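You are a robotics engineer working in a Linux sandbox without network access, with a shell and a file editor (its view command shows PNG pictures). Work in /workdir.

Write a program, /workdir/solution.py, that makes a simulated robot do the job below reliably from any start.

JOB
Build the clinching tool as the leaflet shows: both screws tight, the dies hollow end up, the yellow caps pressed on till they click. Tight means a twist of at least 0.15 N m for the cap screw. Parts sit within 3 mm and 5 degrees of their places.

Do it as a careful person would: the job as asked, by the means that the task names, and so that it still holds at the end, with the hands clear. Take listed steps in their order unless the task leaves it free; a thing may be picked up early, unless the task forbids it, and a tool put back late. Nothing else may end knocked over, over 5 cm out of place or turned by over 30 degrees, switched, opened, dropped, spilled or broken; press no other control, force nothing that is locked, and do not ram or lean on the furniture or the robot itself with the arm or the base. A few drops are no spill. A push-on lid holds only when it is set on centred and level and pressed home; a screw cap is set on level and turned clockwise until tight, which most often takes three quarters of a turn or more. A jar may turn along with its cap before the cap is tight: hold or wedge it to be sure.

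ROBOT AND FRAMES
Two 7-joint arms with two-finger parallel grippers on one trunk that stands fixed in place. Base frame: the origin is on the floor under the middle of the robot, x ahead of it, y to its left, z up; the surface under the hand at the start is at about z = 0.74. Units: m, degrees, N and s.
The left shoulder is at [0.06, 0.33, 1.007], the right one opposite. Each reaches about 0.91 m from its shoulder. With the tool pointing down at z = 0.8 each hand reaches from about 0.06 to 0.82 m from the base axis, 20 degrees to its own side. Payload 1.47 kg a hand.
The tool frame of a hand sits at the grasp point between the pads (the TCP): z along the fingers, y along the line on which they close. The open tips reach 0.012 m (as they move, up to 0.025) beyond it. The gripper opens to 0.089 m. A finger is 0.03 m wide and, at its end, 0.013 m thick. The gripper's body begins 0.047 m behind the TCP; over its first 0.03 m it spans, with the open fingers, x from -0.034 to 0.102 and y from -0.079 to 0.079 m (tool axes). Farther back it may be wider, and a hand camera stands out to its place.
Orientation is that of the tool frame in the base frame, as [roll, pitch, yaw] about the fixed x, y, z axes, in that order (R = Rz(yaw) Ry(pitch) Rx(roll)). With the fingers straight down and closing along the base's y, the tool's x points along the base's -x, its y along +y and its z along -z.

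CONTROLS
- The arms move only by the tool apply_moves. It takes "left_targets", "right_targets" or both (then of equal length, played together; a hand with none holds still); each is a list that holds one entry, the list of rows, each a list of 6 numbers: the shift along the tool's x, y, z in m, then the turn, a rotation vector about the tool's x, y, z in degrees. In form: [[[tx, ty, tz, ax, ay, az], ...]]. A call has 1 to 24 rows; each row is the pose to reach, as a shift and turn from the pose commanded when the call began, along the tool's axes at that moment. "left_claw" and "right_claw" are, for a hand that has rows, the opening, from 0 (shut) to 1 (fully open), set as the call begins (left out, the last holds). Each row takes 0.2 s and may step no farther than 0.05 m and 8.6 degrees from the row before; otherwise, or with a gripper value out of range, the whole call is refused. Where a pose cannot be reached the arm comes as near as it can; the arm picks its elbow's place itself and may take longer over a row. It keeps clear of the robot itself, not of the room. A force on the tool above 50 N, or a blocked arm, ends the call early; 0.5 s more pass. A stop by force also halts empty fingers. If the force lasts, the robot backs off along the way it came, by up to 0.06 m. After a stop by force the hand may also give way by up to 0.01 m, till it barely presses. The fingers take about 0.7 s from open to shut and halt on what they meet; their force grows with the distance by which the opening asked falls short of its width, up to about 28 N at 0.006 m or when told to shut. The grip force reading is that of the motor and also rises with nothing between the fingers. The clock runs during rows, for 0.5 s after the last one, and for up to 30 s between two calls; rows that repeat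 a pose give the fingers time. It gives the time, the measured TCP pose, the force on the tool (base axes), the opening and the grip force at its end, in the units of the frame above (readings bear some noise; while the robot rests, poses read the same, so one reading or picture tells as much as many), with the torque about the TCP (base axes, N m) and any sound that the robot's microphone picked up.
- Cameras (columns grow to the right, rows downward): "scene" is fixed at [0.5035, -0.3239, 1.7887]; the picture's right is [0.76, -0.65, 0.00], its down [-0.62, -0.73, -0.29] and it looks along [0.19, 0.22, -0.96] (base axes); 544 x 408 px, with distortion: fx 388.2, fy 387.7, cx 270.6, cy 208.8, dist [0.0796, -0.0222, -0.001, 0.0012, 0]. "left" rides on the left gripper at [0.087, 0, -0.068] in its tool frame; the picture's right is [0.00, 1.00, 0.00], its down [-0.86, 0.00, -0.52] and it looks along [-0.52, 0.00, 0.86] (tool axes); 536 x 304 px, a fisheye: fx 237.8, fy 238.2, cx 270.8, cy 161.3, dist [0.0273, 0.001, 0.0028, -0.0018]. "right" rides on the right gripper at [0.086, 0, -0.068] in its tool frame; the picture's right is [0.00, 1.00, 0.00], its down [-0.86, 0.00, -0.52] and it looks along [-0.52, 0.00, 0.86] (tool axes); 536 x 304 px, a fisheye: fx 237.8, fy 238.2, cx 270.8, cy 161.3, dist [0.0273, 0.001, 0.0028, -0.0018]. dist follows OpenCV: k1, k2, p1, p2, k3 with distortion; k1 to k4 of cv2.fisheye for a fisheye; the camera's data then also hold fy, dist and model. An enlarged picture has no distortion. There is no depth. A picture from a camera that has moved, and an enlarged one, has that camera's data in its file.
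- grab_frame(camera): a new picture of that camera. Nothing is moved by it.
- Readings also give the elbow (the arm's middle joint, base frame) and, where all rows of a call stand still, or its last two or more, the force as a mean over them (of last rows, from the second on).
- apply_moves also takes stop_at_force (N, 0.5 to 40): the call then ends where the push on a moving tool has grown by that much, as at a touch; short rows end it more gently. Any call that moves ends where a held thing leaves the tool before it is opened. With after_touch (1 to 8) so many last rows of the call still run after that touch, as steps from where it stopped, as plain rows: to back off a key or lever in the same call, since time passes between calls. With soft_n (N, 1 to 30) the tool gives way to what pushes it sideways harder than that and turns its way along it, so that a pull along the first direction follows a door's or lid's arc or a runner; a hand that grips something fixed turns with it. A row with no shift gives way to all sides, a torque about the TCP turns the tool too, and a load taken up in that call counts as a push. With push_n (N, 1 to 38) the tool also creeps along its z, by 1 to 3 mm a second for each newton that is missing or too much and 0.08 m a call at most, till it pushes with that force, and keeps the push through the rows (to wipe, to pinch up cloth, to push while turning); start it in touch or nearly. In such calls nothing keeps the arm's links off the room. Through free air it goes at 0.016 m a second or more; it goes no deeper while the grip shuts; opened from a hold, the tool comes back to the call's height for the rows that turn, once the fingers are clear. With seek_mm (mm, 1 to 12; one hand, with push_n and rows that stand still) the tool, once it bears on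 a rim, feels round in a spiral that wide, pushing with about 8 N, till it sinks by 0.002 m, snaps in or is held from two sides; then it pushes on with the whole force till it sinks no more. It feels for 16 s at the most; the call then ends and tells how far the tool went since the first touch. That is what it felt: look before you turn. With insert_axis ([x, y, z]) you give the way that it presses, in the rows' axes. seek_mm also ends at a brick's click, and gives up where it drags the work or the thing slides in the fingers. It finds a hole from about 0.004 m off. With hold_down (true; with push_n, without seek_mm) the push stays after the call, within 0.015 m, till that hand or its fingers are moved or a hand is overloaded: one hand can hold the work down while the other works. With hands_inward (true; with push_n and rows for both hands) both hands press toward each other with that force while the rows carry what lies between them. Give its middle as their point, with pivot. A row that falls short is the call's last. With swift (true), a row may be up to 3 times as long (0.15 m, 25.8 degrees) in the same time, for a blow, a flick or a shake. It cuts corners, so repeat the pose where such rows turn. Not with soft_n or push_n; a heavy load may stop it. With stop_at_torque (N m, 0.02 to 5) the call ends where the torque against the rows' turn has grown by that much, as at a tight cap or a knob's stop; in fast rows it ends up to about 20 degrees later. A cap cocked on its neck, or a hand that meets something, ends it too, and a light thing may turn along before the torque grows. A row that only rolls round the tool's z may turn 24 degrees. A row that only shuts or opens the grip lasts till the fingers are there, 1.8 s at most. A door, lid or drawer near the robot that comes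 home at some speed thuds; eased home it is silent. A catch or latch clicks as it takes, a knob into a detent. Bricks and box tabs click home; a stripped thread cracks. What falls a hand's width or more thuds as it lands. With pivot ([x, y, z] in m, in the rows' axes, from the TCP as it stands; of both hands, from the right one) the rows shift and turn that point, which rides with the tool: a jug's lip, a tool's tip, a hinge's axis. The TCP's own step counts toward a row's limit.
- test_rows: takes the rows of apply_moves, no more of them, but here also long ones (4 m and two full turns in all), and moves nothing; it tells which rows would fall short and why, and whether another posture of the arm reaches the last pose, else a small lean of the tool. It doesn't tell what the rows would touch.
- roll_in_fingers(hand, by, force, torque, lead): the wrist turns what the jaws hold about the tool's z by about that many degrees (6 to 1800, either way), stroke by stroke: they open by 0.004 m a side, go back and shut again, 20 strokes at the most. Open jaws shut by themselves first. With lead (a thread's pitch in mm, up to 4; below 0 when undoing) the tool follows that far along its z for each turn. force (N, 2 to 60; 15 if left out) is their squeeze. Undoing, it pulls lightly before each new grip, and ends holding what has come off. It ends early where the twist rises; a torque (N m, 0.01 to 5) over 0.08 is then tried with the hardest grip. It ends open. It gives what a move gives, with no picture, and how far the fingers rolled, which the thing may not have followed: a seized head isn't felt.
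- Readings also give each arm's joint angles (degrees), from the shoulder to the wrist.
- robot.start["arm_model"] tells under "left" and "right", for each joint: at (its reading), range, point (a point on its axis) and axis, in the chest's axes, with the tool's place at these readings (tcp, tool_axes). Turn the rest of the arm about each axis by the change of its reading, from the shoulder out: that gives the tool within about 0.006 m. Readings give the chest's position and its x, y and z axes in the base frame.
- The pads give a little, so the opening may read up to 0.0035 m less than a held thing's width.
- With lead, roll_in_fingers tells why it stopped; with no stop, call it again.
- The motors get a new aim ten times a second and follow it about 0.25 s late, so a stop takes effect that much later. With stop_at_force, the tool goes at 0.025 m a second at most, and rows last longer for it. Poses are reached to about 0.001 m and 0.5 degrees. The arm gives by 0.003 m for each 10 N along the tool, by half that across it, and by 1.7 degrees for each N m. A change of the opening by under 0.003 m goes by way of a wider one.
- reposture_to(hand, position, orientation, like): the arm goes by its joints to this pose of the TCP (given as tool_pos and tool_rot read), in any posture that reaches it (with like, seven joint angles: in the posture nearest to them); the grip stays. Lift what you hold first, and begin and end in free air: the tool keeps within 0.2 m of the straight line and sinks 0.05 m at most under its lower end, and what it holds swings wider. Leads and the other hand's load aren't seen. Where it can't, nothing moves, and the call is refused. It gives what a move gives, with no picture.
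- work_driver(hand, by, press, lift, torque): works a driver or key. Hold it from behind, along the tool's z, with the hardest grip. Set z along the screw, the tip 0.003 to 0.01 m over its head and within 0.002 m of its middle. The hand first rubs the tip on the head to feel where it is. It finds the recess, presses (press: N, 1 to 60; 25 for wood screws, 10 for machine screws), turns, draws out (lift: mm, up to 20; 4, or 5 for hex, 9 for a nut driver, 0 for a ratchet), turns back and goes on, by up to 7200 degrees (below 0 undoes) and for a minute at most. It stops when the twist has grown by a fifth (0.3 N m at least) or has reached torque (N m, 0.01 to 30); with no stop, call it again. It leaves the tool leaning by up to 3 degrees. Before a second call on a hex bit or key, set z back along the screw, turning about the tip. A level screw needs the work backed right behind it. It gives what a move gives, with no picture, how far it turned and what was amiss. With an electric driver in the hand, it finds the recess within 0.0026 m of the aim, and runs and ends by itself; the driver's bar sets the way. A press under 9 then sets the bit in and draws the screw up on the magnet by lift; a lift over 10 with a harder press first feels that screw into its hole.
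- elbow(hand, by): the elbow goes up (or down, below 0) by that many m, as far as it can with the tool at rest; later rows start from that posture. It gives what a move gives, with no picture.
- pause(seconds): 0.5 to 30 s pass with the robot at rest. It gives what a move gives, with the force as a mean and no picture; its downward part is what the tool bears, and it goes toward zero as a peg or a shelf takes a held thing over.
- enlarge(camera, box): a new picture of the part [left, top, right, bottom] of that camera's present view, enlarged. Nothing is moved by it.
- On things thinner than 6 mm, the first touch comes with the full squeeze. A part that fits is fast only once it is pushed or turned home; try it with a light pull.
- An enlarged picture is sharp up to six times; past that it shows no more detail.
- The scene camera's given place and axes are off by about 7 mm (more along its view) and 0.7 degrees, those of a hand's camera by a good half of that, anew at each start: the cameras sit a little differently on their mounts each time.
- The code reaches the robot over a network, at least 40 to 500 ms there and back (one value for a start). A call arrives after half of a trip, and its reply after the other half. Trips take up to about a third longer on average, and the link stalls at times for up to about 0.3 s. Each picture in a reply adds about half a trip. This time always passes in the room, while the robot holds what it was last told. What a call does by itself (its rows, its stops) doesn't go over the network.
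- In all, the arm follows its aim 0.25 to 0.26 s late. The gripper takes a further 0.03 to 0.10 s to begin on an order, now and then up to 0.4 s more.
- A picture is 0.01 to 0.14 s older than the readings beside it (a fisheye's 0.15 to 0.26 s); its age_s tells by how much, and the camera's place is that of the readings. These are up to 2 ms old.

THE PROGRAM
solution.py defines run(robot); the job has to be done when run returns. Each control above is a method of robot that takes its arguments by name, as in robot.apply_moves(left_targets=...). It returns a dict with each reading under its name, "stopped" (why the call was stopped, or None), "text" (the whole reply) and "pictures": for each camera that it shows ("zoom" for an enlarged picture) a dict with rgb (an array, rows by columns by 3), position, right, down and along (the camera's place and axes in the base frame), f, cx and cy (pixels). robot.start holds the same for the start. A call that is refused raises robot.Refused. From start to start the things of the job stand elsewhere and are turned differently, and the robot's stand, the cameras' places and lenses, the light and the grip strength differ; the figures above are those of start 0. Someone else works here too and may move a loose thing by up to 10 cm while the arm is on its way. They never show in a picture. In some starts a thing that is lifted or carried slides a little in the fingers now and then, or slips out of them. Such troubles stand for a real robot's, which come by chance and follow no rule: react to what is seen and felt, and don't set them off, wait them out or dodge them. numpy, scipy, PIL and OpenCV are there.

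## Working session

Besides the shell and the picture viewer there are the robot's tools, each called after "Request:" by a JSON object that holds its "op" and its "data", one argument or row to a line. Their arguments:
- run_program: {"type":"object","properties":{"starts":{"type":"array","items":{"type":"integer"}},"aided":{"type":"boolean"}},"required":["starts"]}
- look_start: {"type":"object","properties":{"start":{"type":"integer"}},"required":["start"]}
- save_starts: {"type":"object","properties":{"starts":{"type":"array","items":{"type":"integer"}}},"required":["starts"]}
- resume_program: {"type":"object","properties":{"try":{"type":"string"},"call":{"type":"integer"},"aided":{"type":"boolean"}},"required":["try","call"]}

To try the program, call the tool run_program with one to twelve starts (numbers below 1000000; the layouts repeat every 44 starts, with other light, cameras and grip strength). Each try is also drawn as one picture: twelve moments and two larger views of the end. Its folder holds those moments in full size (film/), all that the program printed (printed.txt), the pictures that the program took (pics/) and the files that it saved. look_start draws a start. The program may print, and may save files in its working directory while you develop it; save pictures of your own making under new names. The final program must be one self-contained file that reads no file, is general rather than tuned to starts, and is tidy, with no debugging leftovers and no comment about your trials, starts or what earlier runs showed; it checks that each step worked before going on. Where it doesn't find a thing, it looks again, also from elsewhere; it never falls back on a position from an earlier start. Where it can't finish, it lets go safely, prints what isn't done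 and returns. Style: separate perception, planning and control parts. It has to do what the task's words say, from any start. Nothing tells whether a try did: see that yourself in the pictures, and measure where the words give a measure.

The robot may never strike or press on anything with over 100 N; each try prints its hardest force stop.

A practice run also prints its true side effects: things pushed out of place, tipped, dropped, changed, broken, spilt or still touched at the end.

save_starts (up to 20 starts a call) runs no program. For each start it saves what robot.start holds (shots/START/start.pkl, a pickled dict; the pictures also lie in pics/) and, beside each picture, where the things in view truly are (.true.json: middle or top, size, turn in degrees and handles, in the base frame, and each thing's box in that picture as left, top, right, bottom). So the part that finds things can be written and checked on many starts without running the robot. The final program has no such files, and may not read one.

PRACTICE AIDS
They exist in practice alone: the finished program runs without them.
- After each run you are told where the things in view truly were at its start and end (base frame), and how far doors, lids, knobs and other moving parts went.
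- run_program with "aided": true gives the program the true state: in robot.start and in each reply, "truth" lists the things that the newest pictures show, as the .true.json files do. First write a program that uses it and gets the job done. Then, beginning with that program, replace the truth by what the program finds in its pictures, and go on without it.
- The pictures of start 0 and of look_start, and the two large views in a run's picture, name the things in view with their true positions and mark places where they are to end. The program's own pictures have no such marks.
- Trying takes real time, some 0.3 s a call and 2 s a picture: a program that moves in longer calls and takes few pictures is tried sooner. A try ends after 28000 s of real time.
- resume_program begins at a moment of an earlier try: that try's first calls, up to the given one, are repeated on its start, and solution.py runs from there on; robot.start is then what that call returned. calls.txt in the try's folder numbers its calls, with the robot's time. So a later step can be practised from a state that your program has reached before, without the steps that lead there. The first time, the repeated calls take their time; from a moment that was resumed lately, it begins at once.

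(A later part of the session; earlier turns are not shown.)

```bash
cd /workdir; diff -r tmp/src_036 src
```

```text
diff -r tmp/src_036/b_models.py src/b_models.py
102c102
<                              Box((-0.0415, -0.009, 0.1155), (0.0415, 0.009, 0.1335), rounding=0.004)]),
---
>                              Box((-0.042, -0.009, 0.1155), (0.042, 0.009, 0.1335), rounding=0.004)]),
diff -r tmp/src_036/d_bench.py src/d_bench.py
136a137,169
> def fit_key_in_hand(key, view):
>     """The same for the key when it is held by its handle. Along the middle of the pads the picture shows where the
>     handle begins and ends and, against a plain ground, how far the dark shaft stands out beyond it."""
>     eye, pads = mapped(inverse(view.tool), origin(view.pose)) * [1, 0, 1], frame(0.018 * UP)
>     bearings, lanes = np.arange(10, 70, 0.04), np.outer([-5.5, -1.5, 0, 1.5, 5.5], [0, 0.001, 0])
>     pixels = view.project(mapped(view.tool, eye + mapped(turn("y", -bearings), 0.21 * UP)[:, None] + lanes))
>     shown = view.contains(pixels[:, 2], 1)
>     red = bearings[shown & (view.at(view.labels, pixels[:, 2]) == RED)]
>     if not len(red):
>         return
>     shade = np.log(GRAIN * view.at(view.image, pixels).mean(-1) + 10)
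>     darker = np.clip((shade[:, [0, -1]].min(1) - shade[:, 1:-1].mean(1)) / 0.3, 0, 1)
>     gains = np.cumsum(((darker - 0.5) * (shown & (bearings < red[0])))[::-1])[::-1]     # if the tip is at a bearing
> 
>     slips = np.column_stack(combinations(np.arange(-10, 11) / 1000, np.arange(-10, 25) / 1000, np.arange(-16, 16, 0.2)))
>     grips = pads @ frame(slips[:, :2] @ [[1, 0, 0], [0, 0, 1]]) @ turn("y", slips[:, 2])
>     grips = grips @ (inverse(view.tool @ pads) @ key.pose)
> 
>     def span(centres, radius):
>         """The bearings between which some balls on the key are seen."""
>         sights = mapped(grips, centres) - eye
>         middles, halves = heading(sights[..., [2, 0]] * [1, -1]), np.degrees(radius / np.linalg.norm(sights, axis=-1))
>         return np.min(middles - halves, 1), np.max(middles + halves, 1)
> 
>     shaft, handle = KEY.shape.solids
>     near, far = span(handle.hull - handle.rounding * np.sign(handle.hull - origin(handle.pose)), handle.rounding)
>     tip, _ = span(np.outer(both(shaft.radius), [1, 0, 0]), 0)
>     cost = ((near - red[0]) / 0.3) ** 2 + ((np.minimum(far, bearings[shown][-1]) - red[-1]) / 0.4) ** 2
>     cost += abs(slips) @ [1 / 0.003, 1 / 0.005, 1 / 3] - 0.5 * np.interp(tip, bearings, gains)
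>     key.pose = view.tool @ grips[cost.argmin()]
>     refine(key, [view], [], [1e-7, 0.0003, 1e-7, 0.3, 1e-4, 0.5], (6, 3, 2), view.tool @ pads)
> 
> 
diff -r tmp/src_036/e_planning.py src/e_planning.py
361a362,375
> def plan_lookout(reach, relief, outline, grip, over):
>     """The shift from a pose of the held key to one at which the hand's camera sees its shaft against the bare bench."""
>     tool, shifts = over @ inverse(grip), np.concatenate([r * circle(r, 0.03) for r in np.arange(0.03, 0.25, 0.02)])
>     mark = mapped(over, 0.015 * UP)
>     sight = mark - mapped(tool, CAMERA_PLACE)
>     ground = mark + sight * (TABLE_HEIGHT - mark[2]) / sight[2] + shifts
>     room = np.minimum(relief.free_radius(ground), inside(outline, ground))
>     points = np.concatenate([mapped(over, KEY.shape.cloud), reach.bulk(tool, KEY.holds[0].width)])
>     lifts = np.maximum(relief.lift(points + shifts[:, None], 0.026) + HEADROOM, 0)
>     shifts = shifts + np.outer(lifts, UP)
>     cost = reach.strain(shifted(tool, shifts)) + 15 * np.linalg.norm(shifts, axis=1) + 200 * np.maximum(0.045 - room, 0)
>     return shifts[np.argmin(cost + 50 * lifts)]
> 
> 
diff -r tmp/src_036/f_arm.py src/f_arm.py
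56a57,60
>     @property
>     def has_key_by_handle(self):
>         return self.load.kind is KEY and self.grasp.widths == KEY.holds[0].width
> 
diff -r tmp/src_036/h_hands.py src/h_hands.py
87,88c87,91
<         thing = arm.load
<         arm.fly(self.relief(thing), shifted(goal, (rise + self.HOVER) * UP) @ inverse(arm.grip), stride=0.035)
---
>         thing, relief = arm.load, self.relief(arm.load)
>         over = lookout = (rise + self.HOVER) * UP
>         if arm.has_key_by_handle:
>             lookout = over + plan_lookout(arm.reach, relief, self.bench.outline, arm.grip, shifted(goal, over))
>         arm.fly(relief, shifted(goal, lookout) @ inverse(arm.grip), stride=0.035)
97c100,102
<             arm.go(shifted(goal, (rise + self.HOVER) * UP) @ inverse(arm.grip), rest=2, stride=0.01, sweep=4)
---
>             arm.go(shifted(goal, lookout) @ inverse(arm.grip), rest=2, stride=0.01, sweep=4)
>         if arm.has_key_by_handle:
>             arm.fly(relief, shifted(goal, over) @ inverse(arm.grip), stride=0.035)
101c106,109
<         fit_in_hand(arm.load, arm.look(arm.load.hull, 20), self.bench.others(arm.load))
---
>         if arm.has_key_by_handle:
>             fit_key_in_hand(arm.load, arm.look(arm.load.hull, 40))
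>         else:
>             fit_in_hand(arm.load, arm.look(arm.load.hull, 20), self.bench.others(arm.load))
diff -r tmp/src_036/i_screws.py src/i_screws.py
47,48c47,49
<     def stroke(self, arm, screw):
<         """Sets the key on a screw and turns it. Returns the twist that the screw bore at the end."""
---
>     def stroke(self, arm, screw, aside):
>         """Sets the key on a screw, a little aside if asked, and turns it.
>         Returns the twist that the screw bore at the end, and whether the key sank into its socket."""
55c56
<         home = self.hands.bring(arm, poses[first], 0)
---
>         home = self.hands.bring(arm, shifted(poses[first], aside), 0)
57c58
<         left, stopped = length * STROKE_STEP if met else 0, None
---
>         left, stopped, first_touch = length * STROKE_STEP if met else 0, None, key.pose[2, 3]
65c66
<         torque, tip = arm.twist(head), key.pose[2, 3]
---
>         torque, tip, wedged = arm.twist(head), key.pose[2, 3], np.linalg.norm(arm.force[:2]) > 8
68c69
<         return torque if tip < head[2] + 0.001 else 0.0
---
>         return torque if tip < head[2] and not wedged else 0.0, 0.002 < first_touch - tip < 0.007
71c72,73
<         """Returns the twist that was reached."""
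---
>         """Returns the twist that was reached. While the key misses the socket, its aim goes round in a spiral."""
>         misses = 0
73c75,76
<             if (twist := self.stroke(arm, screw)) > self.TIGHT:
---
>             twist, sank = self.stroke(arm, screw, mapped(turn("z", 137.5 * misses), [0.0008 * np.sqrt(misses), 0, 0]))
>             if twist > self.TIGHT:
74a78,80
>             misses += not sank
>             if misses > 9:
>                 break
```

```bash
cd /workdir; cat src/a_geometry.py src/b_models.py
```

```text
"""Builds the clinching tool with two arms and their hand cameras.

The file has five parts: geometry, models of the things, perception, planning and control.
Lengths are in metres and angles in degrees. A pose is a 4 x 4 matrix in the base frame, and
most functions also take stacks of poses.
"""
from dataclasses import dataclass, field
from functools import cached_property, lru_cache, partial

import cv2
import numpy as np
from scipy.linalg import block_diag
from scipy.spatial import KDTree
from scipy.spatial.transform import Rotation

# ======================================================================================
# Geometry
# ======================================================================================

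UP = np.array([0.0, 0.0, 1.0])


def rotation(vectors):
    """Rotation matrices of rotation vectors given in degrees."""
    vectors = np.array(vectors, float)
    matrices = Rotation.from_rotvec(vectors.reshape(-1, 3), degrees=True).as_matrix()
    return matrices.reshape(vectors.shape[:-1] + (3, 3))


def rotation_vector(matrices):
    vectors = Rotation.from_matrix(matrices.reshape(-1, 3, 3)).as_rotvec(degrees=True)
    return vectors.reshape(matrices.shape[:-1])


def frame(position=(0, 0, 0), axes=np.eye(3)):
    position, axes = np.asarray(position, float), np.asarray(axes, float)
    pose = np.zeros(np.broadcast_shapes(position.shape[:-1], axes.shape[:-2]) + (4, 4))
    pose[..., :3, :3], pose[..., :3, 3], pose[..., 3, 3] = axes, position, 1
    return pose


def turn(axis, degrees):
    """Poses that only turn about 'x', 'y' or 'z'."""
    return frame(axes=rotation(np.multiply.outer(degrees, np.eye(3)["xyz".index(axis)])))


def origin(pose):
    return pose[..., :3, 3]


def axes(pose):
    return pose[..., :3, :3]


def z_axis(pose):
    return pose[..., :3, 2]


def inverse(pose):
    back = axes(pose).swapaxes(-1, -2)
    return frame(-(back @ origin(pose)[..., None])[..., 0], back)


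def mapped(pose, points):
    """Points given in a pose's own axes, in the frame that the pose is given in."""
    points = np.asarray(points, float)
    if points.ndim == 1:
        return axes(pose) @ points + origin(pose)
    return points @ axes(pose).swapaxes(-1, -2) + origin(pose)[..., None, :]


def shifted(pose, shift):
    return frame(origin(pose) + shift, axes(pose))


def twisted(pose, twist, about):
    """A pose shifted by twist[:3] and turned by twist[3:] about a point."""
    spin = rotation(twist[..., 3:])
    return frame(about + twist[..., :3] + spin @ (origin(pose) - about), spin @ axes(pose))


def unit(vectors):
    return vectors / (np.linalg.norm(vectors, axis=-1, keepdims=True) + 1e-12)


def angle(a, b):
    return np.degrees(np.arccos(np.clip(np.sum(unit(a) * unit(b), -1), -1, 1)))


def tilt(pose):
    return angle(z_axis(pose), UP)


def swing(a, b):
    """Rotation vectors of the shortest turns that take direction a to direction b."""
    return unit(np.cross(a, b)) * angle(a, b)[..., None]


def heading(vectors):
    return np.degrees(np.arctan2(vectors[..., 1], vectors[..., 0]))


def ticks(length, spacing, least=1):
    """Evenly spread fractions of a length, about a spacing apart."""
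    count = max(least, round(length / spacing))
    return (np.arange(count) + 0.5) / count


def circle(radius, spacing):
    """Unit vectors round the z axis."""
    phase = 2 * np.pi * ticks(2 * np.pi * radius, spacing, 14)
    return np.stack([np.cos(phase), np.sin(phase), 0 * phase], 1)


def combinations(*choices):
    """Every way to take one value from each choice, as one array per choice."""
    return [grid.ravel() for grid in np.meshgrid(*choices)]


def batches(indices, size):
    """Indices in parts of a limited size, which bounds the memory that work on them takes."""
    return np.array_split(indices, len(indices) // max(size, 1) + 1)


def rows_of(*columns):
    """Samples as one array of (sample, quantity, xyz)."""
    return np.stack(np.broadcast_arrays(*columns), 1)


class Box:
    """A solid between two corners, optionally moved as a whole."""

    def __init__(self, low, high, pose=frame(), rounding=0.0):
        self.half, self.rounding = np.abs(np.subtract(high, low)) / 2, rounding
        self.pose = pose @ frame(np.add(low, high) / 2)
        self.back = inverse(self.pose)
        signs = np.array([[x, y, z] for x in (-1, 1) for y in (-1, 1) for z in (-1, 1)])
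        self.hull = mapped(self.pose, signs * self.half)

    def _placed(self, samples):
        samples = np.concatenate(samples) @ axes(self.pose).T
        samples[:, 0] += origin(self.pose)
        return samples

    def creases(self, spacing):
        """Samples of the edges: place, direction and the normals of the two faces."""
        samples = []
        for i in range(3):
            along, first, second = np.roll(np.eye(3), -i, 0)
            run = np.outer(2 * ticks(2 * self.half[i], spacing) - 1, along)
            samples += [rows_of((run + a + b) * self.half, along, a, b)
                        for a in (first, -first) for b in (second, -second)]
        return self._placed(samples)

    def skin(self, spacing):
        """Samples of the faces: place and normal."""
        samples = []
        for i in range(3):
            normal, first, second = np.roll(np.eye(3), -i, 0)
            u, v = np.meshgrid(*(2 * ticks(2 * self.half @ side, spacing) - 1 for side in (first, second)))
            sheet = np.outer(u, first) + np.outer(v, second)
            samples += [rows_of((sheet + n) * self.half, n) for n in (normal, -normal)]
        return self._placed(samples)

    def depth(self, points):
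        return np.min(self.half - abs(mapped(self.back, points)), -1)

    def crossing(self, points, eye, shrink):
        """Where the lines from the points to the eye enter and leave the solid."""
        points = mapped(self.back, points)
        rays = mapped(self.back, eye) - points + 1e-12
        ends = (np.array([[[-1]], [[1]]]) * (self.half - shrink) - points) / rays
        return ends.min(0).max(1), ends.max(0).min(1)


class Cylinder:
    """A solid round a line that is parallel to z."""

    rounding = 0.0

    def __init__(self, radius, bottom, top, x=0.0, bevel=0.00015):
        self.radius, self.bottom, self.top, self.bevel = radius, bottom, top, bevel
        self.foot = np.array([x, 0.0, 0.0])
        self.hull = np.concatenate([self._ring(z, circle(radius, 0.006)) for z in (bottom, top)])

    def _ring(self, z, outward):
        return self.foot + z * UP + self.radius * outward

    def _heights(self, spacing):
        return self.bottom + (self.top - self.bottom) * ticks(self.top - self.bottom, spacing)

    def creases(self, spacing):
        out = circle(self.radius, spacing)
        return np.concatenate([rows_of(self._ring(z, out) - self.bevel * (out + face), np.cross(UP, out), out, face)
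                               for z, face in ((self.bottom, -UP), (self.top, UP))])

    def flanks(self, spacing):
        """Points of the axis, each with a signed radius: the side on which its outline lies."""
        return [[*(self.foot + z * UP), side * self.radius] for z in self._heights(spacing) for side in (-1, 1)]

    def skin(self, spacing):
        out = circle(self.radius, spacing)
        wall = [rows_of(self._ring(z, out), out) for z in self._heights(spacing)]
        ends = [rows_of(self._ring(z, 0.8 * out), face) for z, face in ((self.bottom, -UP), (self.top, UP))]
        return np.concatenate(wall + ends)

    def depth(self, points):
        aside = np.linalg.norm((points - self.foot)[:, :2], axis=1)
        return np.minimum.reduce([self.radius - aside, points[:, 2] - self.bottom, self.top - points[:, 2]])

    def crossing(self, points, eye, shrink):
        rays = eye - points + 1e-12
        flat, off = rays[:, :2], (points - self.foot)[:, :2]
        a, b = np.sum(flat * flat, 1), np.sum(flat * off, 1)
        root = np.sqrt(np.maximum(b * b - a * (np.sum(off * off, 1) - (self.radius - shrink) ** 2), 0))
        ends = (np.array([[self.bottom + shrink], [self.top - shrink]]) - points[:, 2]) / rays[:, 2]
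        return np.maximum((-b - root) / a, ends.min(0)), np.minimum((-b + root) / a, ends.max(0))


class Shape:
    """Solids, and the rims of holes in them: (radius, x, z, +1 if it opens upward or -1)."""

    def __init__(self, solids, rims=()):
        self.solids, self.rims = solids, rims
        self.hull = np.concatenate([solid.hull for solid in solids])
        self.centre = (self.hull.min(0) + self.hull.max(0)) / 2
        self.radius = np.linalg.norm(self.hull - self.centre, axis=1).max()
        self.spacing = spacing = max(self.radius / 20, 0.0015)
        creases = [solid.creases(spacing) for solid in solids]
        rounding = np.repeat([solid.rounding for solid in solids], [len(samples) for samples in creases])
        for radius, x, z, facing in rims:
            out = circle(radius, spacing)
            creases.append(rows_of([x, 0, z] + radius * out, np.cross(UP, out), facing * UP, facing * UP))
        self.creases = np.concatenate(creases)
        self.rounding = np.pad(rounding, (0, len(self.creases) - len(rounding)))
        flanks = [row for solid in solids if isinstance(solid, Cylinder) for row in solid.flanks(spacing)]
        self.flanks = np.reshape(flanks, (-1, 4))
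        self._coarse = max(self.radius / 18, 0.003)

    @cached_property
    def skin(self):
        return np.concatenate([solid.skin(self._coarse) for solid in self.solids])

    @cached_property
    def cloud(self):
        """Points all over the surface, for keeping clear of it."""
        return np.concatenate([self.skin[:, 0]] + [s.creases(self._coarse)[:, 0] for s in self.solids])

    def outline(self, eyes, every=1):
        """The edges as seen from each eye: places, directions and whether they face it."""
        creases, rounding, flanks = self.creases[::every], self.rounding[::every, None], self.flanks[::every]
        places = creases[:, 0] - rounding * (creases[:, 2] + creases[:, 3])
        first, second = (eyes @ creases[:, k].T > np.sum(creases[:, k] * places, 1) for k in (2, 3))
        places, facing = np.broadcast_to(places, (len(eyes), *places.shape)), first | second
        if rounding.any():      # a rounded edge shows only where the line of sight grazes it
            out = unit(np.cross(creases[:, 1], eyes[:, None] - places))
            places = places + rounding * out * np.sign(np.sum(out * (creases[:, 2] + creases[:, 3]), -1, keepdims=True))
            facing &= ~(first & second & (rounding[:, 0] > 0))
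        toward = (eyes[:, None] - flanks[:, :3]) * [1, 1, 0]
        reach = np.linalg.norm(toward, axis=-1, keepdims=True) + 1e-9
        sine = np.minimum(np.abs(flanks[:, 3:]) / reach, 1)
        aside = toward[..., [1, 0, 2]] * [-1, 1, 0] * np.sqrt(1 - sine ** 2) * np.sign(flanks[:, 3:])
        sides = flanks[:, :3] + (toward * sine + aside) * np.abs(flanks[:, 3:]) / reach
        directions = np.concatenate([creases[:, 1], np.tile(UP, (len(flanks), 1))])
        return np.concatenate([places, sides], 1), directions, np.concatenate([facing, sine[..., 0] < 0.7], 1)

    def encloses(self, points, depth):
        within = np.max([solid.depth(points) for solid in self.solids], 0) > depth
        for radius, x, _, _ in self.rims:
            within &= np.hypot(points[:, 0] - x, points[:, 1]) > radius + 3 * depth
        return within

    def hides(self, points, eye):
        hidden = np.zeros(len(points), bool)
        for solid in self.solids:
            enter, leave = solid.crossing(points, eye, 0.0002 + 0.35 * solid.rounding)
            hidden |= (leave > np.maximum(enter, 0) + 1e-9) & (enter < 1)
        return hidden


# ======================================================================================
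# Models of the things
# ======================================================================================

TABLE, GREY, BEIGE, YELLOW, BLUE, RED = range(6)
TABLE_HEIGHT = 0.74


def slab(length, width, bottom, top, x=0.0, y=0.0):
    return Box((x - length / 2, y - width / 2, bottom), (x + length / 2, y + width / 2, top))


def bores(radius, xs, *faces):
    return [(radius, x, z, facing) for x in xs for z, facing in faces]


def both(x):
    return -x, x


@dataclass(eq=False)
class Hold:
    """A stretch along the z of any of the frames, on which pads that close along its y can bear."""
    width: float
    bottom: float
    top: float
    frames: np.ndarray = field(default_factory=lambda: frame()[None])
    flat: bool = False


def by_the_ends(radius, length):
    return Hold(length, -radius, radius, frame(length / 2 * UP) @ turn("x", [90, -90]), flat=True)


@dataclass(eq=False)
class Kind:
    """A sort of thing. Its own z points up as it sits in the finished tool."""
    name: str
    shape: Shape
    colours: tuple
    period: int = 180           # the turn about its own z that leaves it the same; 0 if it is round
    count: int = 1
    bare: float = -np.inf       # below this height it is bare steel, whatever its colour
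    deck: Box = None            # the solid on whose top other things may come to lie
    rolls: tuple = (0,)         # the turns about its own x at which it can rest
    stages: tuple = ()          # those at which it may be let go for a new grip, to rest or to tip over
    holds: tuple = ()           # none if it is fixed to the bench
    weight: float = 0.0
    balance: float = 0.0        # the height of its centre of gravity

    @cached_property
    def coat(self):
        """The samples of its skin that have its colour."""
        return self.shape.skin[self.shape.skin[:, 0, 2] >= self.bare]


@dataclass(eq=False)
class Thing:
    kind: Kind
    pose: np.ndarray
    fitted: bool = False        # it is in its place in the tool
    doubtful: bool = False      # it wants a closer look

    @property
    def centre(self):
        return mapped(self.pose, self.kind.shape.centre)

    @property
    def hull(self):
        return mapped(self.pose, self.kind.shape.hull)

    @property
    def loose(self):
        return bool(self.kind.holds) and not self.fitted


BASE_TOP, BLOCK_TOP = 0.025, 0.043
SCREW_X, DIE_X, PILLAR_X = 0.040, 0.014, 0.084
THREAD_PITCH, THREAD_DEPTH, SCREW_LENGTH = 0.00125, 0.0057, 0.032

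BASE_SLAB = slab(0.23, 0.11, 0.003, BASE_TOP)
BLOCK_SLAB = slab(0.108, 0.04, 0, 0.018)
PLATE_SLAB = slab(0.208, 0.044, 0, 0.016)
RACK_SLAB = slab(0.24, 0.05, 0.003, 0.018)
REST_FOOT = slab(0.149, 0.069, 0, 0.0037)

BASE = Kind("base", Shape(
    [slab(0.28, 0.12, 0, 0.003), BASE_SLAB] + [slab(0.08, 0.008, BASE_TOP, 0.031, y=y) for y in both(0.0244)],
    bores(0.0081, both(PILLAR_X), (BASE_TOP, 1)) + bores(0.004, both(SCREW_X), (BASE_TOP, 1))),
    (GREY,), deck=BASE_SLAB)
LEAFLET = Kind("leaflet", Shape(
    [slab(0.42, 0.19, 0, 0.003),
     Box((-0.21, 0, 0), (0.21, 0.003, 0.305), frame((0, -0.0965, 0.0015)) @ turn("x", -30))]),
    (BEIGE, GREY), period=360)
RACK = Kind("rack", Shape([slab(0.272, 0.046, 0, 0.003), RACK_SLAB]), (BEIGE,), deck=RACK_SLAB)
REST = Kind("rest", Shape([REST_FOOT] + [slab(0.0155, 0.0655, 0.0037, 0.0256, x) for x in both(0.056)]),
            (BEIGE,), deck=REST_FOOT)
HOLDER = Kind("key holder", Shape([slab(0.0635, 0.0353, 0, 0.003), slab(0.0318, 0.0318, 0.003, 0.0495)],
                                  bores(0.0042, [0], (0.0495, 1))), (BEIGE,))

KEY = Kind("hex key", Shape([Cylinder(0.0031, 0, 0.1155),
                             Box((-0.042, -0.009, 0.1155), (0.042, 0.009, 0.1335), rounding=0.004)]),
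           (RED,), bare=0.115, rolls=(0, 90, 180), stages=(90,), weight=1.0, balance=0.118,
           holds=(Hold(0.018, 0.118, 0.133, frame(np.outer([-0.008, 0, 0.008], [1, 0, 0])), flat=True),
                  Hold(0.006, 0.02, 0.11, turn("z", [90]))))
BLOCK = Kind("die block", Shape(
    [BLOCK_SLAB], bores(0.0044, both(SCREW_X), (0, -1), (0.018, 1)) + bores(0.0083, both(DIE_X), (0, -1), (0.018, 1))),
    (GREY,), deck=BLOCK_SLAB, rolls=(0, 90), stages=(0, 45), weight=4.9, balance=0.009,
    holds=(Hold(0.04, 0, 0.018, flat=True),
           Hold(0.018, -0.02, 0.02, frame(0.009 * UP) @ turn("x", [90, -90]), flat=True)))
SCREW = Kind("cap screw", Shape([Cylinder(0.0038, 0, 0.024, bevel=0.0005), Cylinder(0.0065, 0.024, 0.032)],
                                bores(0.0036, [0], (0.032, 1))),
             (GREY,), 0, 2, rolls=(0, 35, 83, 180), stages=(0, 83, 110), weight=0.15, balance=0.02,
             holds=(Hold(0.013, 0.024, 0.032), Hold(0.0076, 0, 0.022),
                    Hold(0.033, -0.004, 0.004, frame((0.002, 0, 0.016)) @ turn("y", -7) @ turn("x", [90, -90]))))
DIE = Kind("die", Shape([Cylinder(0.008, 0, 0.03)], bores(0.0045, [0], (0.03, 1))),
           (YELLOW, BEIGE), 0, 2, rolls=(0, 90, 180), stages=(0, 12, 90, 110), weight=0.5, balance=0.015,
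           holds=(Hold(0.016, 0, 0.03), by_the_ends(0.008, 0.03)))
PILLAR = Kind("pillar", Shape([Cylinder(0.008, 0, 0.02), Cylinder(0.016, 0.02, 0.025), Cylinder(0.008, 0.025, 0.0965),
                               Cylinder(0.005, 0.103, 0.104)]),
              (GREY,), 0, 2, rolls=(0, 96), stages=(0, 96), weight=2.0, balance=0.045,
              holds=(Hold(0.016, 0.026, 0.096), Hold(0.016, 0, 0.019)))
SPRING = Kind("spring", Shape([Cylinder(0.0155, 0, 0.044)], bores(0.0086, [0], (0, -1), (0.044, 1))),
              (BLUE,), 0, 2, rolls=(0, 90), stages=(0, 90), weight=0.5, balance=0.022,
              holds=(Hold(0.031, 0, 0.044), by_the_ends(0.0155, 0.044)))
PLATE = Kind("punch plate", Shape(
    [PLATE_SLAB, Cylinder(0.011, 0.016, 0.046)]
    + [Cylinder(0.0053, -0.006, 0, x) for x in both(DIE_X)]
    + [Cylinder(0.0025, -0.014, -0.006, x) for x in both(DIE_X)],
    bores(0.0085, both(PILLAR_X), (0, -1), (0.016, 1))),
    (GREY,), deck=PLATE_SLAB, rolls=(0, 36, 90, 111, 180), stages=(36, 150), weight=4.6, balance=0.011,
    holds=(Hold(0.044, 0, 0.016, flat=True), Hold(0.022, 0.016, 0.046, turn("z", np.arange(0, 180, 30))),
           Hold(0.016, -0.022, 0.022, frame((0.04, 0, 0.008)) @ turn("x", [90, -90]), flat=True)))
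CAP = Kind("yellow cap", Shape([Cylinder(0.013, 0, 0.0195)], bores(0.008, [0], (0, -1))),
           (YELLOW,), 0, 2, rolls=(0, 90, 180), stages=(0, 20, 90, 110), weight=0.1, balance=0.011,
           holds=(Hold(0.026, 0, 0.0195), by_the_ends(0.013, 0.0195)))
ANYTHING = Kind("unknown thing", SCREW.shape, (GREY, BEIGE, YELLOW, BLUE, RED), holds=SCREW.holds)

# Large and plainly coloured things come first, so that they explain their pixels away.
FIXTURES = RACK, REST, HOLDER
PARTS = KEY, PLATE, BLOCK, SPRING, PILLAR, CAP, DIE, SCREW


@dataclass(eq=False)
class Step:
    """One picture of the leaflet: where a kind goes, in the axes of the base."""
    kind: Kind
    xs: tuple
    height: float               # of the part's own origin when it has been put in
    entry: float                # how far above that it first meets what guides it
    push: float                 # the force that takes it home
    slack: float = 0.0          # it may be let go this far short, and drops the rest
    clicks: bool = False
    slides: bool = False        # nothing guides it along its own x
    roomy: bool = False         # it cannot jam, so where it stops early it bears on the rim


STEPS = (
    Step(BLOCK, (0,), BASE_TOP, 0.006, 6, slides=True),
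    Step(SCREW, both(SCREW_X), BLOCK_TOP - 0.024 + THREAD_DEPTH, 0.0183, 5, slack=0.013, roomy=True),
    Step(DIE, both(DIE_X), BASE_TOP, 0.018, 12),
    Step(PILLAR, both(PILLAR_X), BASE_TOP - 0.02, 0.02, 12),
    Step(SPRING, both(PILLAR_X), 0.03, 0.079, 5, slack=0.02),
    Step(PLATE, (0,), 0.074, 0.035, 6),
    Step(CAP, both(PILLAR_X), 0.094, 0.015, 14, clicks=True))
KEY_RETURN = Step(KEY, (0,), 0.004, 0.0455, 4, slack=0.01, roomy=True)      # in the axes of its holder


# The gripper, in the tool's axes.
FULL_GAP, PAD_WIDTH, PAD_LENGTH = 0.0889, 0.03, 0.04
CAMERA_PLACE = np.array([0.0865, 0.0, -0.0678])


def fingertip(gap):
    """How far the tips reach beyond the TCP at an opening."""
    return np.sqrt(0.055 ** 2 - (gap / 2 - 0.0089) ** 2) - 0.03


@lru_cache(maxsize=None)
def gripper(gap):
    half, tip = gap / 2, fingertip(gap)
    fingers = [Box((-0.015, s * half, tip - PAD_LENGTH), (0.015, s * (half + 0.013), tip)) for s in both(1)]
    knuckles = [Box((-0.016, s * half, -0.047), (0.016, s * (half + 0.033), tip - PAD_LENGTH)) for s in both(1)]
    body = [slab(0.072, 0.11, -0.16, -0.047), slab(0.016, 0.162, -0.09, -0.045), slab(0.09, 0.09, -0.3, -0.16),
            slab(0.057, 0.04, -0.122, -0.08, x=-0.0285)]
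    camera = [slab(0.085, 0.036, -0.13, -0.06, x=0.0725)]
    return fingers + knuckles + body + camera


@lru_cache(maxsize=None)
def gripper_in_view(gap):
    return Kind("gripper", Shape(gripper(gap)[:6]), (GREY,))
```

```bash
cd /workdir; cat src/d_bench.py src/f_arm.py
```

```text
class Bench:
    """What is known of the things on the bench."""

    def __init__(self, outline, things=()):
        self.outline, self.things = outline, list(things)
        self.vacancy = None         # the seat that is being filled, as the thing that belongs there

    def all(self, kind):
        return [thing for thing in self.things if thing.kind is kind]

    def others(self, *things):
        return [thing for thing in self.things if thing not in things]

    def covers(self, spots):
        return inside(self.outline, spots) > 0.005

    def surfaces(self):
        """The levels on which things can lie, each with a test of which spots it covers."""
        def over(thing, spots):
            deck = thing.kind.deck
            return np.all(abs(mapped(inverse(thing.pose @ deck.pose), spots))[..., :2] < deck.half[:2], -1)

        yield TABLE_HEIGHT, self.covers
        for thing in self.things:
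            if thing.kind.deck and thing.kind.deck.half[2] > 0.004 and tilt(thing.pose) < 3:
                yield mapped(thing.pose, thing.kind.deck.hull)[:, 2].max(), partial(over, thing)

    def candidates(self, kind, views, hint):
        """Things of a kind that the pictures may show, rated; the plainer explanations first."""
        if self.vacancy and self.vacancy.kind is kind and (seen := self.find_on_seat(kind, self.vacancy.pose, views)):
            yield quality(seen, views, self.things) - 0.15, seen
        for level, where in self.surfaces():
            yield search_at_rest(kind, views, self.things, self.outline, where, level)
            if not kind.holds:
                return
        if hint:
            score, thing = rated(loosen(hint, views, self.things), views, self.things, self.outline)
            yield 0.9 * score, thing
        score, thing = search_anyhow(kind, views, self.things, self.outline, self.covers)
        yield 0.85 * score, thing

    def discover(self, kind, views, hint=None):
        """Looks in the pictures for one more thing of a kind, and notes it."""
        best, found = LIKELY, None
        for score, thing in self.candidates(kind, views, hint):
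            if score > best:
                best, found = score, thing
            if best > SURE:
                break
        if found:
            shown = support(found, showing(views, found), self.things)[1]
            found.doubtful = best < SURE or tilt(found.pose) > 5 or shown < 1.5
            self.things.append(found)
        return found

    def complete(self, views, kinds):
        """Looks in the pictures for all that is missing of some kinds."""
        for kind in kinds:
            while len(self.all(kind)) < kind.count and self.discover(kind, views):
                pass

    def unexplained(self, views, count, passed):
        """The places where the pictures agree best that something unknown lies, away from some that are passed over."""
        found = []
        for level, where in self.surfaces():
            clues = Clues(ANYTHING, views, self.things, self.outline, level)
            spots = clues.spots(level + 0.006, 0.002, where, 0.6)
            found.append(np.c_[spots, clues.agreement(spots, np.zeros((1, 1, 3)))])
        spots, shares = np.split(np.concatenate(found), [3], 1)
        sizes = np.array([shares[near].sum() for near in KDTree(spots).query_ball_point(spots, 0.016)])
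        for place in passed:
            sizes[np.linalg.norm(spots - place, axis=1) < 0.035] = 0
        return spots[sizes > 20][peaks(sizes[sizes > 20], spots[sizes > 20], 0.05, count)]

    def level_under(self, thing):
        foot = thing.hull[:, 2].min()
        levels = [level for level, where in self.surfaces() if level < foot + 0.005 and where(thing.centre)]
        return max(levels, default=TABLE_HEIGHT)

    def track(self, thing, views):
        """Fits a thing anew where it was. False if the pictures say that it is not there."""
        others, level = self.others(thing), self.level_under(thing)
        at_rest = rested(thing, level)
        if rows_needed(thing.pose, at_rest, 0.0035, 0.5) > 1:       # it leans on or stands in something
            score, seen = refit(thing, views, others, [(thing.pose, [0.001, 0.001, 0.0005, 1, 1, 2], 0)])
            if score < SURE and quality(loosen(thing, views, others), views, others) > score + 0.2:
                return False
        else:
            score, seen = refit(thing, views, others, [(at_rest, [0.003, 0.003, 1e-5, 0.001, 0.001, 5], 0)])
            if score < SURE:
                afresh = settle(thing, views, others, level)
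                if quality(afresh, views, others) > score + 0.05:
                    score, seen = quality(afresh, views, others), afresh
        if score > POSSIBLE:
            thing.pose = faced(seen, views, others).pose
        return score > POSSIBLE

    def find_on_seat(self, kind, seat, views, *ignored):
        """The thing of a kind that is on a seat or stuck over it, if the pictures show one."""
        others, spread = self.others(*ignored), [0.003 if kind is BLOCK else 0.0003, 0.0003, 0.004, 0.3, 0.3, 1]
        rises = 0, -0.003, 0.003, 0.006, 0.01, 0.015
        seeds = [(shifted(seat, rise * UP), spread, 0.04 * bool(rise)) for rise in rises]
        score, seen = refit(Thing(kind, seat), views, others, seeds, seat)
        return faced(seen, views, others) if score > LIKELY else None

    def question(self, views):
        """Marks the loose things that the pictures contradict."""
        for thing in self.things:
            score, shown = support(thing, views, self.others(thing))
            thing.doubtful |= thing.loose and shown > 0.5 and score < LIKELY


def fit_in_hand(thing, view, others):
    """Finds where a held thing sits in the fingers, between which it may have slid down or turned."""
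    across, down = view.tool[:3, 1], way_in(view.tool)
    pads = frame(mapped(view.tool, 0.018 * UP), np.stack([np.cross(across, down), across, down], 1))
    slips = [(frame((0, 0, slid)), 0.04) for slid in (0.003, -0.003, 0.006, 0.01, 0.015)]
    slips += [(frame((aside, 0, 0)), 0.08 + 20 * abs(aside)) for aside in (0.003, -0.003, 0.006, -0.006, 0.01, -0.01)]
    slips += [(turn("y", pitch), 0.06) for pitch in (5, -5, 12, -12, 25, -25)]
    firm, sliding = ([0.0004, 0.0003, play, 0.3, 2, 0.5] for play in (0.001, 0.003))
    seeds = [(thing.pose, firm, 0)]
    seeds += [(pads @ slip @ inverse(pads) @ thing.pose, sliding, handicap) for slip, handicap in slips]
    if thing.kind.period:
        seeds += [(pose, firm, 0.06) for pose in thing.pose @ turn("z", [5, -5, 12, -12, 21, -21, 30, -30])]
    score, seen = refit(thing, [view], others, seeds, pads)
    if score < 0.5:
        slips = np.random.default_rng(0).uniform([-0.015, 0, -0.01, -80], [0.015, 0, 0.05, 80], (30000, 4))
        poses = pads @ turn("y", slips[:, 3]) @ frame(slips[:, :3]) @ inverse(pads) @ thing.pose
        seeds = [(poses[best], [0.003, 0.0003, 0.003, 0.3, 5, 0.5], 0.15)
                 for best in peaks(rough_scores(thing.kind, poses, [view], 5), slips * [1, 1, 1, 0.001], 0.01, 12)]
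        score, seen = ranked([(score, seen), refit(thing, [view], others, seeds, pads)])[0]
    if score > POSSIBLE:
        thing.pose = seen.pose
    return score


def fit_key_in_hand(key, view):
    """The same for the key when it is held by its handle. Along the middle of the pads the picture shows where the
    handle begins and ends and, against a plain ground, how far the dark shaft stands out beyond it."""
    eye, pads = mapped(inverse(view.tool), origin(view.pose)) * [1, 0, 1], frame(0.018 * UP)
    bearings, lanes = np.arange(10, 70, 0.04), np.outer([-5.5, -1.5, 0, 1.5, 5.5], [0, 0.001, 0])
    pixels = view.project(mapped(view.tool, eye + mapped(turn("y", -bearings), 0.21 * UP)[:, None] + lanes))
    shown = view.contains(pixels[:, 2], 1)
    red = bearings[shown & (view.at(view.labels, pixels[:, 2]) == RED)]
    if not len(red):
        return
    shade = np.log(GRAIN * view.at(view.image, pixels).mean(-1) + 10)
    darker = np.clip((shade[:, [0, -1]].min(1) - shade[:, 1:-1].mean(1)) / 0.3, 0, 1)
    gains = np.cumsum(((darker - 0.5) * (shown & (bearings < red[0])))[::-1])[::-1]     # if the tip is at a bearing

    slips = np.column_stack(combinations(np.arange(-10, 11) / 1000, np.arange(-10, 25) / 1000, np.arange(-16, 16, 0.2)))
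    grips = pads @ frame(slips[:, :2] @ [[1, 0, 0], [0, 0, 1]]) @ turn("y", slips[:, 2])
    grips = grips @ (inverse(view.tool @ pads) @ key.pose)

    def span(centres, radius):
        """The bearings between which some balls on the key are seen."""
        sights = mapped(grips, centres) - eye
        middles, halves = heading(sights[..., [2, 0]] * [1, -1]), np.degrees(radius / np.linalg.norm(sights, axis=-1))
        return np.min(middles - halves, 1), np.max(middles + halves, 1)

    shaft, handle = KEY.shape.solids
    near, far = span(handle.hull - handle.rounding * np.sign(handle.hull - origin(handle.pose)), handle.rounding)
    tip, _ = span(np.outer(both(shaft.radius), [1, 0, 0]), 0)
    cost = ((near - red[0]) / 0.3) ** 2 + ((np.minimum(far, bearings[shown][-1]) - red[-1]) / 0.4) ** 2
    cost += abs(slips) @ [1 / 0.003, 1 / 0.005, 1 / 3] - 0.5 * np.interp(tip, bearings, gains)
    key.pose = view.tool @ grips[cost.argmin()]
    refine(key, [view], [], [1e-7, 0.0003, 1e-7, 0.3, 1e-4, 0.5], (6, 3, 2), view.tool @ pads)


# ======================================================================================
# Control
# ======================================================================================

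class Trouble(Exception):
    """Something did not work out. The step may be tried again."""


class Missing(Exception):
    """A thing that the job needs is nowhere to be seen."""


class Blocked(Trouble):
    def __init__(self, thing):
        super().__init__(f"no hand can get at the {thing.kind.name}")


class Lost(Trouble):
    """A thing is no longer where it was known to be."""

    def __init__(self, thing, how):
        super().__init__(f"the {thing.kind.name} {how}")
        self.thing = thing


class Arm:
    """One arm. Every move is given from the measured pose, so that errors don't add up."""

    def __init__(self, robot, side, readings):
        self.robot, self.side, self.readings = robot, side, readings
        self.outward = 1 if side == "left" else -1
        self.reach = Reach(np.add(readings["chest position"], readings["arm_model"][side]["point"][0]))
        self.camera, self.lens = Camera(), readings["pictures"][side]
        self.eye = frame(CAMERA_PLACE, axes(self.tool).T @ camera_axes(self.lens))
        self.load = None            # the thing held
        self.grip = None            # its pose in the tool's axes
        self.grasp = None
        self.sounds = ""

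    @property
    def tool(self):
        turned = Rotation.from_euler("xyz", self.readings[self.side + "_tool_rot"], degrees=True)
        return frame(self.readings[self.side + "_tool_pos"], turned.as_matrix())

    @property
    def gap(self):
        return self.readings[self.side + "_finger_gap"]

    @property
    def force(self):
        return np.array(self.readings.get(self.side + "_mean force", self.readings[self.side + "_wrist_force"]))

    @property
    def torque(self):
        return np.array(self.readings[self.side + "_ft_torque"])

    @property
    def has_key_by_handle(self):
        return self.load.kind is KEY and self.grasp.widths == KEY.holds[0].width

    def twist(self, point):
        """The torque on the tool about the vertical through a point."""
        return self.torque[2] + np.cross(origin(self.tool) - point, self.force)[2]

    def _act(self, control, **arguments):
        """Runs a control that moves the arm. Returns why it was stopped, if it was."""
        try:
            reply = getattr(self.robot, control)(**arguments)
        except self.robot.Refused as refusal:
            raise Trouble(f"the robot refused a move ({refusal})") from None
        self.readings.clear()
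        self.readings.update(reply)
        self.sounds += str(reply.get("heard", ""))
        if self.load:
            self.load.pose = self.tool @ self.grip
            if "left the tool" in (reply["stopped"] or "") or self.gap < self.grasp.widths - 0.0055:
                thing, self.load = self.load, None
                raise Lost(thing, "has slipped out of the fingers")
        return reply["stopped"]

    def _play(self, rows, gap=None, **options):
        if gap is not None:
            options[self.side + "_claw"] = float(min(gap / FULL_GAP, 1))
        return self._act("apply_moves", **{self.side + "_targets": [np.round(rows, 6).tolist()]}, **options)

    @staticmethod
    def _rows(start, poses):
        steps = inverse(start) @ np.array(poses)
        return np.c_[origin(steps), rotation_vector(axes(steps))]

    def follow(self, poses, stride=0.048, sweep=8.4, rest=0, **options):
        """Goes through poses in straight lines, then rests for some rows. Returns why it was stopped, if it was."""
        path = [self.tool]
        for pose in poses:
            count = max(1, int(np.ceil(rows_needed(path[-1], pose, stride, sweep))))
            rows = np.outer(np.arange(1, count + 1) / count, self._rows(path[-1], [pose]))
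            path += list(path[-1] @ frame(rows[:, :3], rotation(rows[:, 3:])))
        path += path[-1:] * rest
        for first in range(0, len(path) - 1, 21):
            stopped = self._play(self._rows(path[first], path[first + 1:first + 22]), **options)
            if stopped:
                return stopped
        return None

    def go(self, *poses, **options):
        """Goes through free air."""
        stopped = self.follow(poses, **options)
        if stopped:
            raise Trouble(f"the {self.side} arm was stopped ({stopped})")
        if rows_needed(self.tool, poses[-1], 0.009, 2.5) > 1:
            if np.linalg.norm(self.force) < 8:
                self.reach.refused.append(poses[-1])
            raise Trouble(f"the {self.side} arm fell short")

    def flight(self, relief, target):
        if self.load:
            load = mapped(self.grip, self.load.kind.shape.cloud)
            return self.reach.flight(relief, self.tool, target, self.grasp.widths, load)
        return self.reach.flight(relief, self.tool, target, FULL_GAP, probes(0)[0])     # whether open or shut

    def fly(self, relief, target, gap=None, **options):
        """Goes up, across and down, with a pause in each corner. The jaws open only once they are up."""
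        path = self.flight(relief, target)
        if gap and gap > self.gap + 0.004 and path[0, 2, 3] > self.tool[2, 3] + 0.005:
            self.go(path[0])
        self.go(path[0], path[0], *path[:-1], path[-2], *path[-2:], rest=2, gap=gap, **options)
        if not self.load and np.linalg.norm(self.force) > 5:
            raise Trouble(f"the {self.side} hand met something")

    def trim(self, target, tolerance=0.0006):
        """Takes out what friction in the joints leaves of the way."""
        for _ in range(4):
            error = self._rows(self.tool, [target])
            miss = origin(target) - origin(self.tool)
            if np.linalg.norm(miss * [1, 1, 0.5]) < tolerance and np.linalg.norm(error[0, 3:]) < 0.5:
                break
            self._play(np.repeat(0.75 * error, 2, 0))

    def touch(self, target, force, stride=0.002):
        """Goes slowly toward a pose until something pushes back. True if something did."""
        return bool(self.follow([target], stride, rest=2, stop_at_force=force))

    def feel(self, force, millimetres):
        """Presses straight down and feels round for the hole that the load bears beside."""
        self._play(np.zeros((3, 6)), push_n=force, seek_mm=millimetres, insert_axis=(-self.tool[2, :3]).tolist())

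    def ease(self, upward=True):
        """Gives way to the force on the tool and to the torque about the vertical."""
        twist = np.r_[self.force * [0.00015, 0.00015, 0.0003 * upward], 0, 0, 1.7 * self.torque[2]]
        self.follow([twisted(self.tool, twist, origin(self.tool))], rest=2)

    def screw(self, degrees, step, point, lead=0.0, rest=0, **options):
        """Turns the tool clockwise about the vertical through a point, and lowers it like a screw."""
        count, down = int(np.ceil(abs(degrees) / step)), -self.tool[2, :3]
        shares = np.minimum(np.arange(1, count + rest + 1) / count, 1)
        rows = np.outer(shares, np.r_[down * lead * degrees / 360, down * degrees])
        return self._play(rows, pivot=mapped(inverse(self.tool), point).tolist(), **options)

    def roll(self, degrees, lead=0.0, **options):
        """Turns the tool about its own z, and advances it like a screw."""
        count = int(np.ceil(abs(degrees) / 23))
        rows = np.outer(np.arange(1, count + 1) / count, [0, 0, lead * degrees / 360, 0, 0, degrees])
        return self._play(rows, **options)

    def set_gap(self, gap):
        self._play(np.zeros((3, 6)), gap)

    def can_follow(self, *paths):
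        """Whether the arm would get to all the poses of some paths, taken in turn."""
        poses = np.concatenate([path[np.unique(np.linspace(len(path) - 1, 0, 24 // len(paths)).round().astype(int))]
                                for path in paths])
        rows = self._rows(self.tool, poses)
        for before, after in zip(rows[:, 3:], rows[1:, 3:]):
            if np.linalg.norm(after - before) > 180:        # the turn has passed half a circle
                after -= 360 * unit(after)
        try:
            reply = self.robot.test_rows(**{self.side + "_targets": [rows.tolist()]})
        except self.robot.Refused:
            return False
        return self.side + " hand would fall short" not in reply

    def reposture(self, tool):
        """Goes by its joints to a pose high over the bench, and there has its elbow up and its wrist unwound."""
        azimuth = heading(origin(tool) - self.reach.shoulder)
        self._act("reposture_to", hand=self.side, position=origin(tool).tolist(),
                  orientation=Rotation.from_matrix(axes(tool)).as_euler("xyz", degrees=True).tolist(),
                  like=[float(-self.outward * azimuth), -15, 0, 115, 0, 80, 0])

    def back_out(self, height):
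        """From the end of its reach or of a joint, works its way up while it turns the hand upright."""
        for _ in range(12):
            if self.tool[2, 3] > height:
                return
            upright = swing(z_axis(self.tool), -UP)
            inward = 0.008 * unit((self.reach.shoulder - origin(self.tool)) * [1, 1, 0])
            twist = np.r_[inward + 0.04 * UP, unit(upright) * min(np.linalg.norm(upright), 8)]
            self.follow([twisted(self.tool, twist, origin(self.tool))])
        raise Trouble(f"the {self.side} arm is stuck")

    def raise_elbow(self):
        aside = unit(np.cross(UP, origin(self.tool) - self.reach.shoulder))
        if abs((self.readings[self.side + "_elbow"] - self.reach.shoulder) @ aside) > 0.07:
            self._act("elbow", hand=self.side, by=0.2)

    def look(self, points=None, margin=10):
        """An enlarged picture of what is round some points, or of nearly all that the camera sees."""
        size, middle = np.array(self.lens["rgb"].shape[1::-1]), np.array([self.lens["cx"], self.lens["cy"]])
        half = np.array([200, size[1] / 2])
        if points is not None:
            seen = mapped(inverse(self.tool @ self.eye), points)
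            pixels = middle + unit(seen[:, :2]) * self.lens["f"] * np.radians(angle(seen, UP))[:, None]
            middle = (pixels.min(0) + pixels.max(0)) / 2
            half = np.minimum(half, max(np.ptp(pixels, axis=0).max() / 2 + margin, 80))
        middle = np.clip(middle, half, size - half)
        box = np.r_[middle - half, middle + half].round().astype(int).tolist()
        return View(self.robot.enlarge(camera=self.side, box=box)["pictures"]["zoom"], self.camera, self.tool, self.gap)
```

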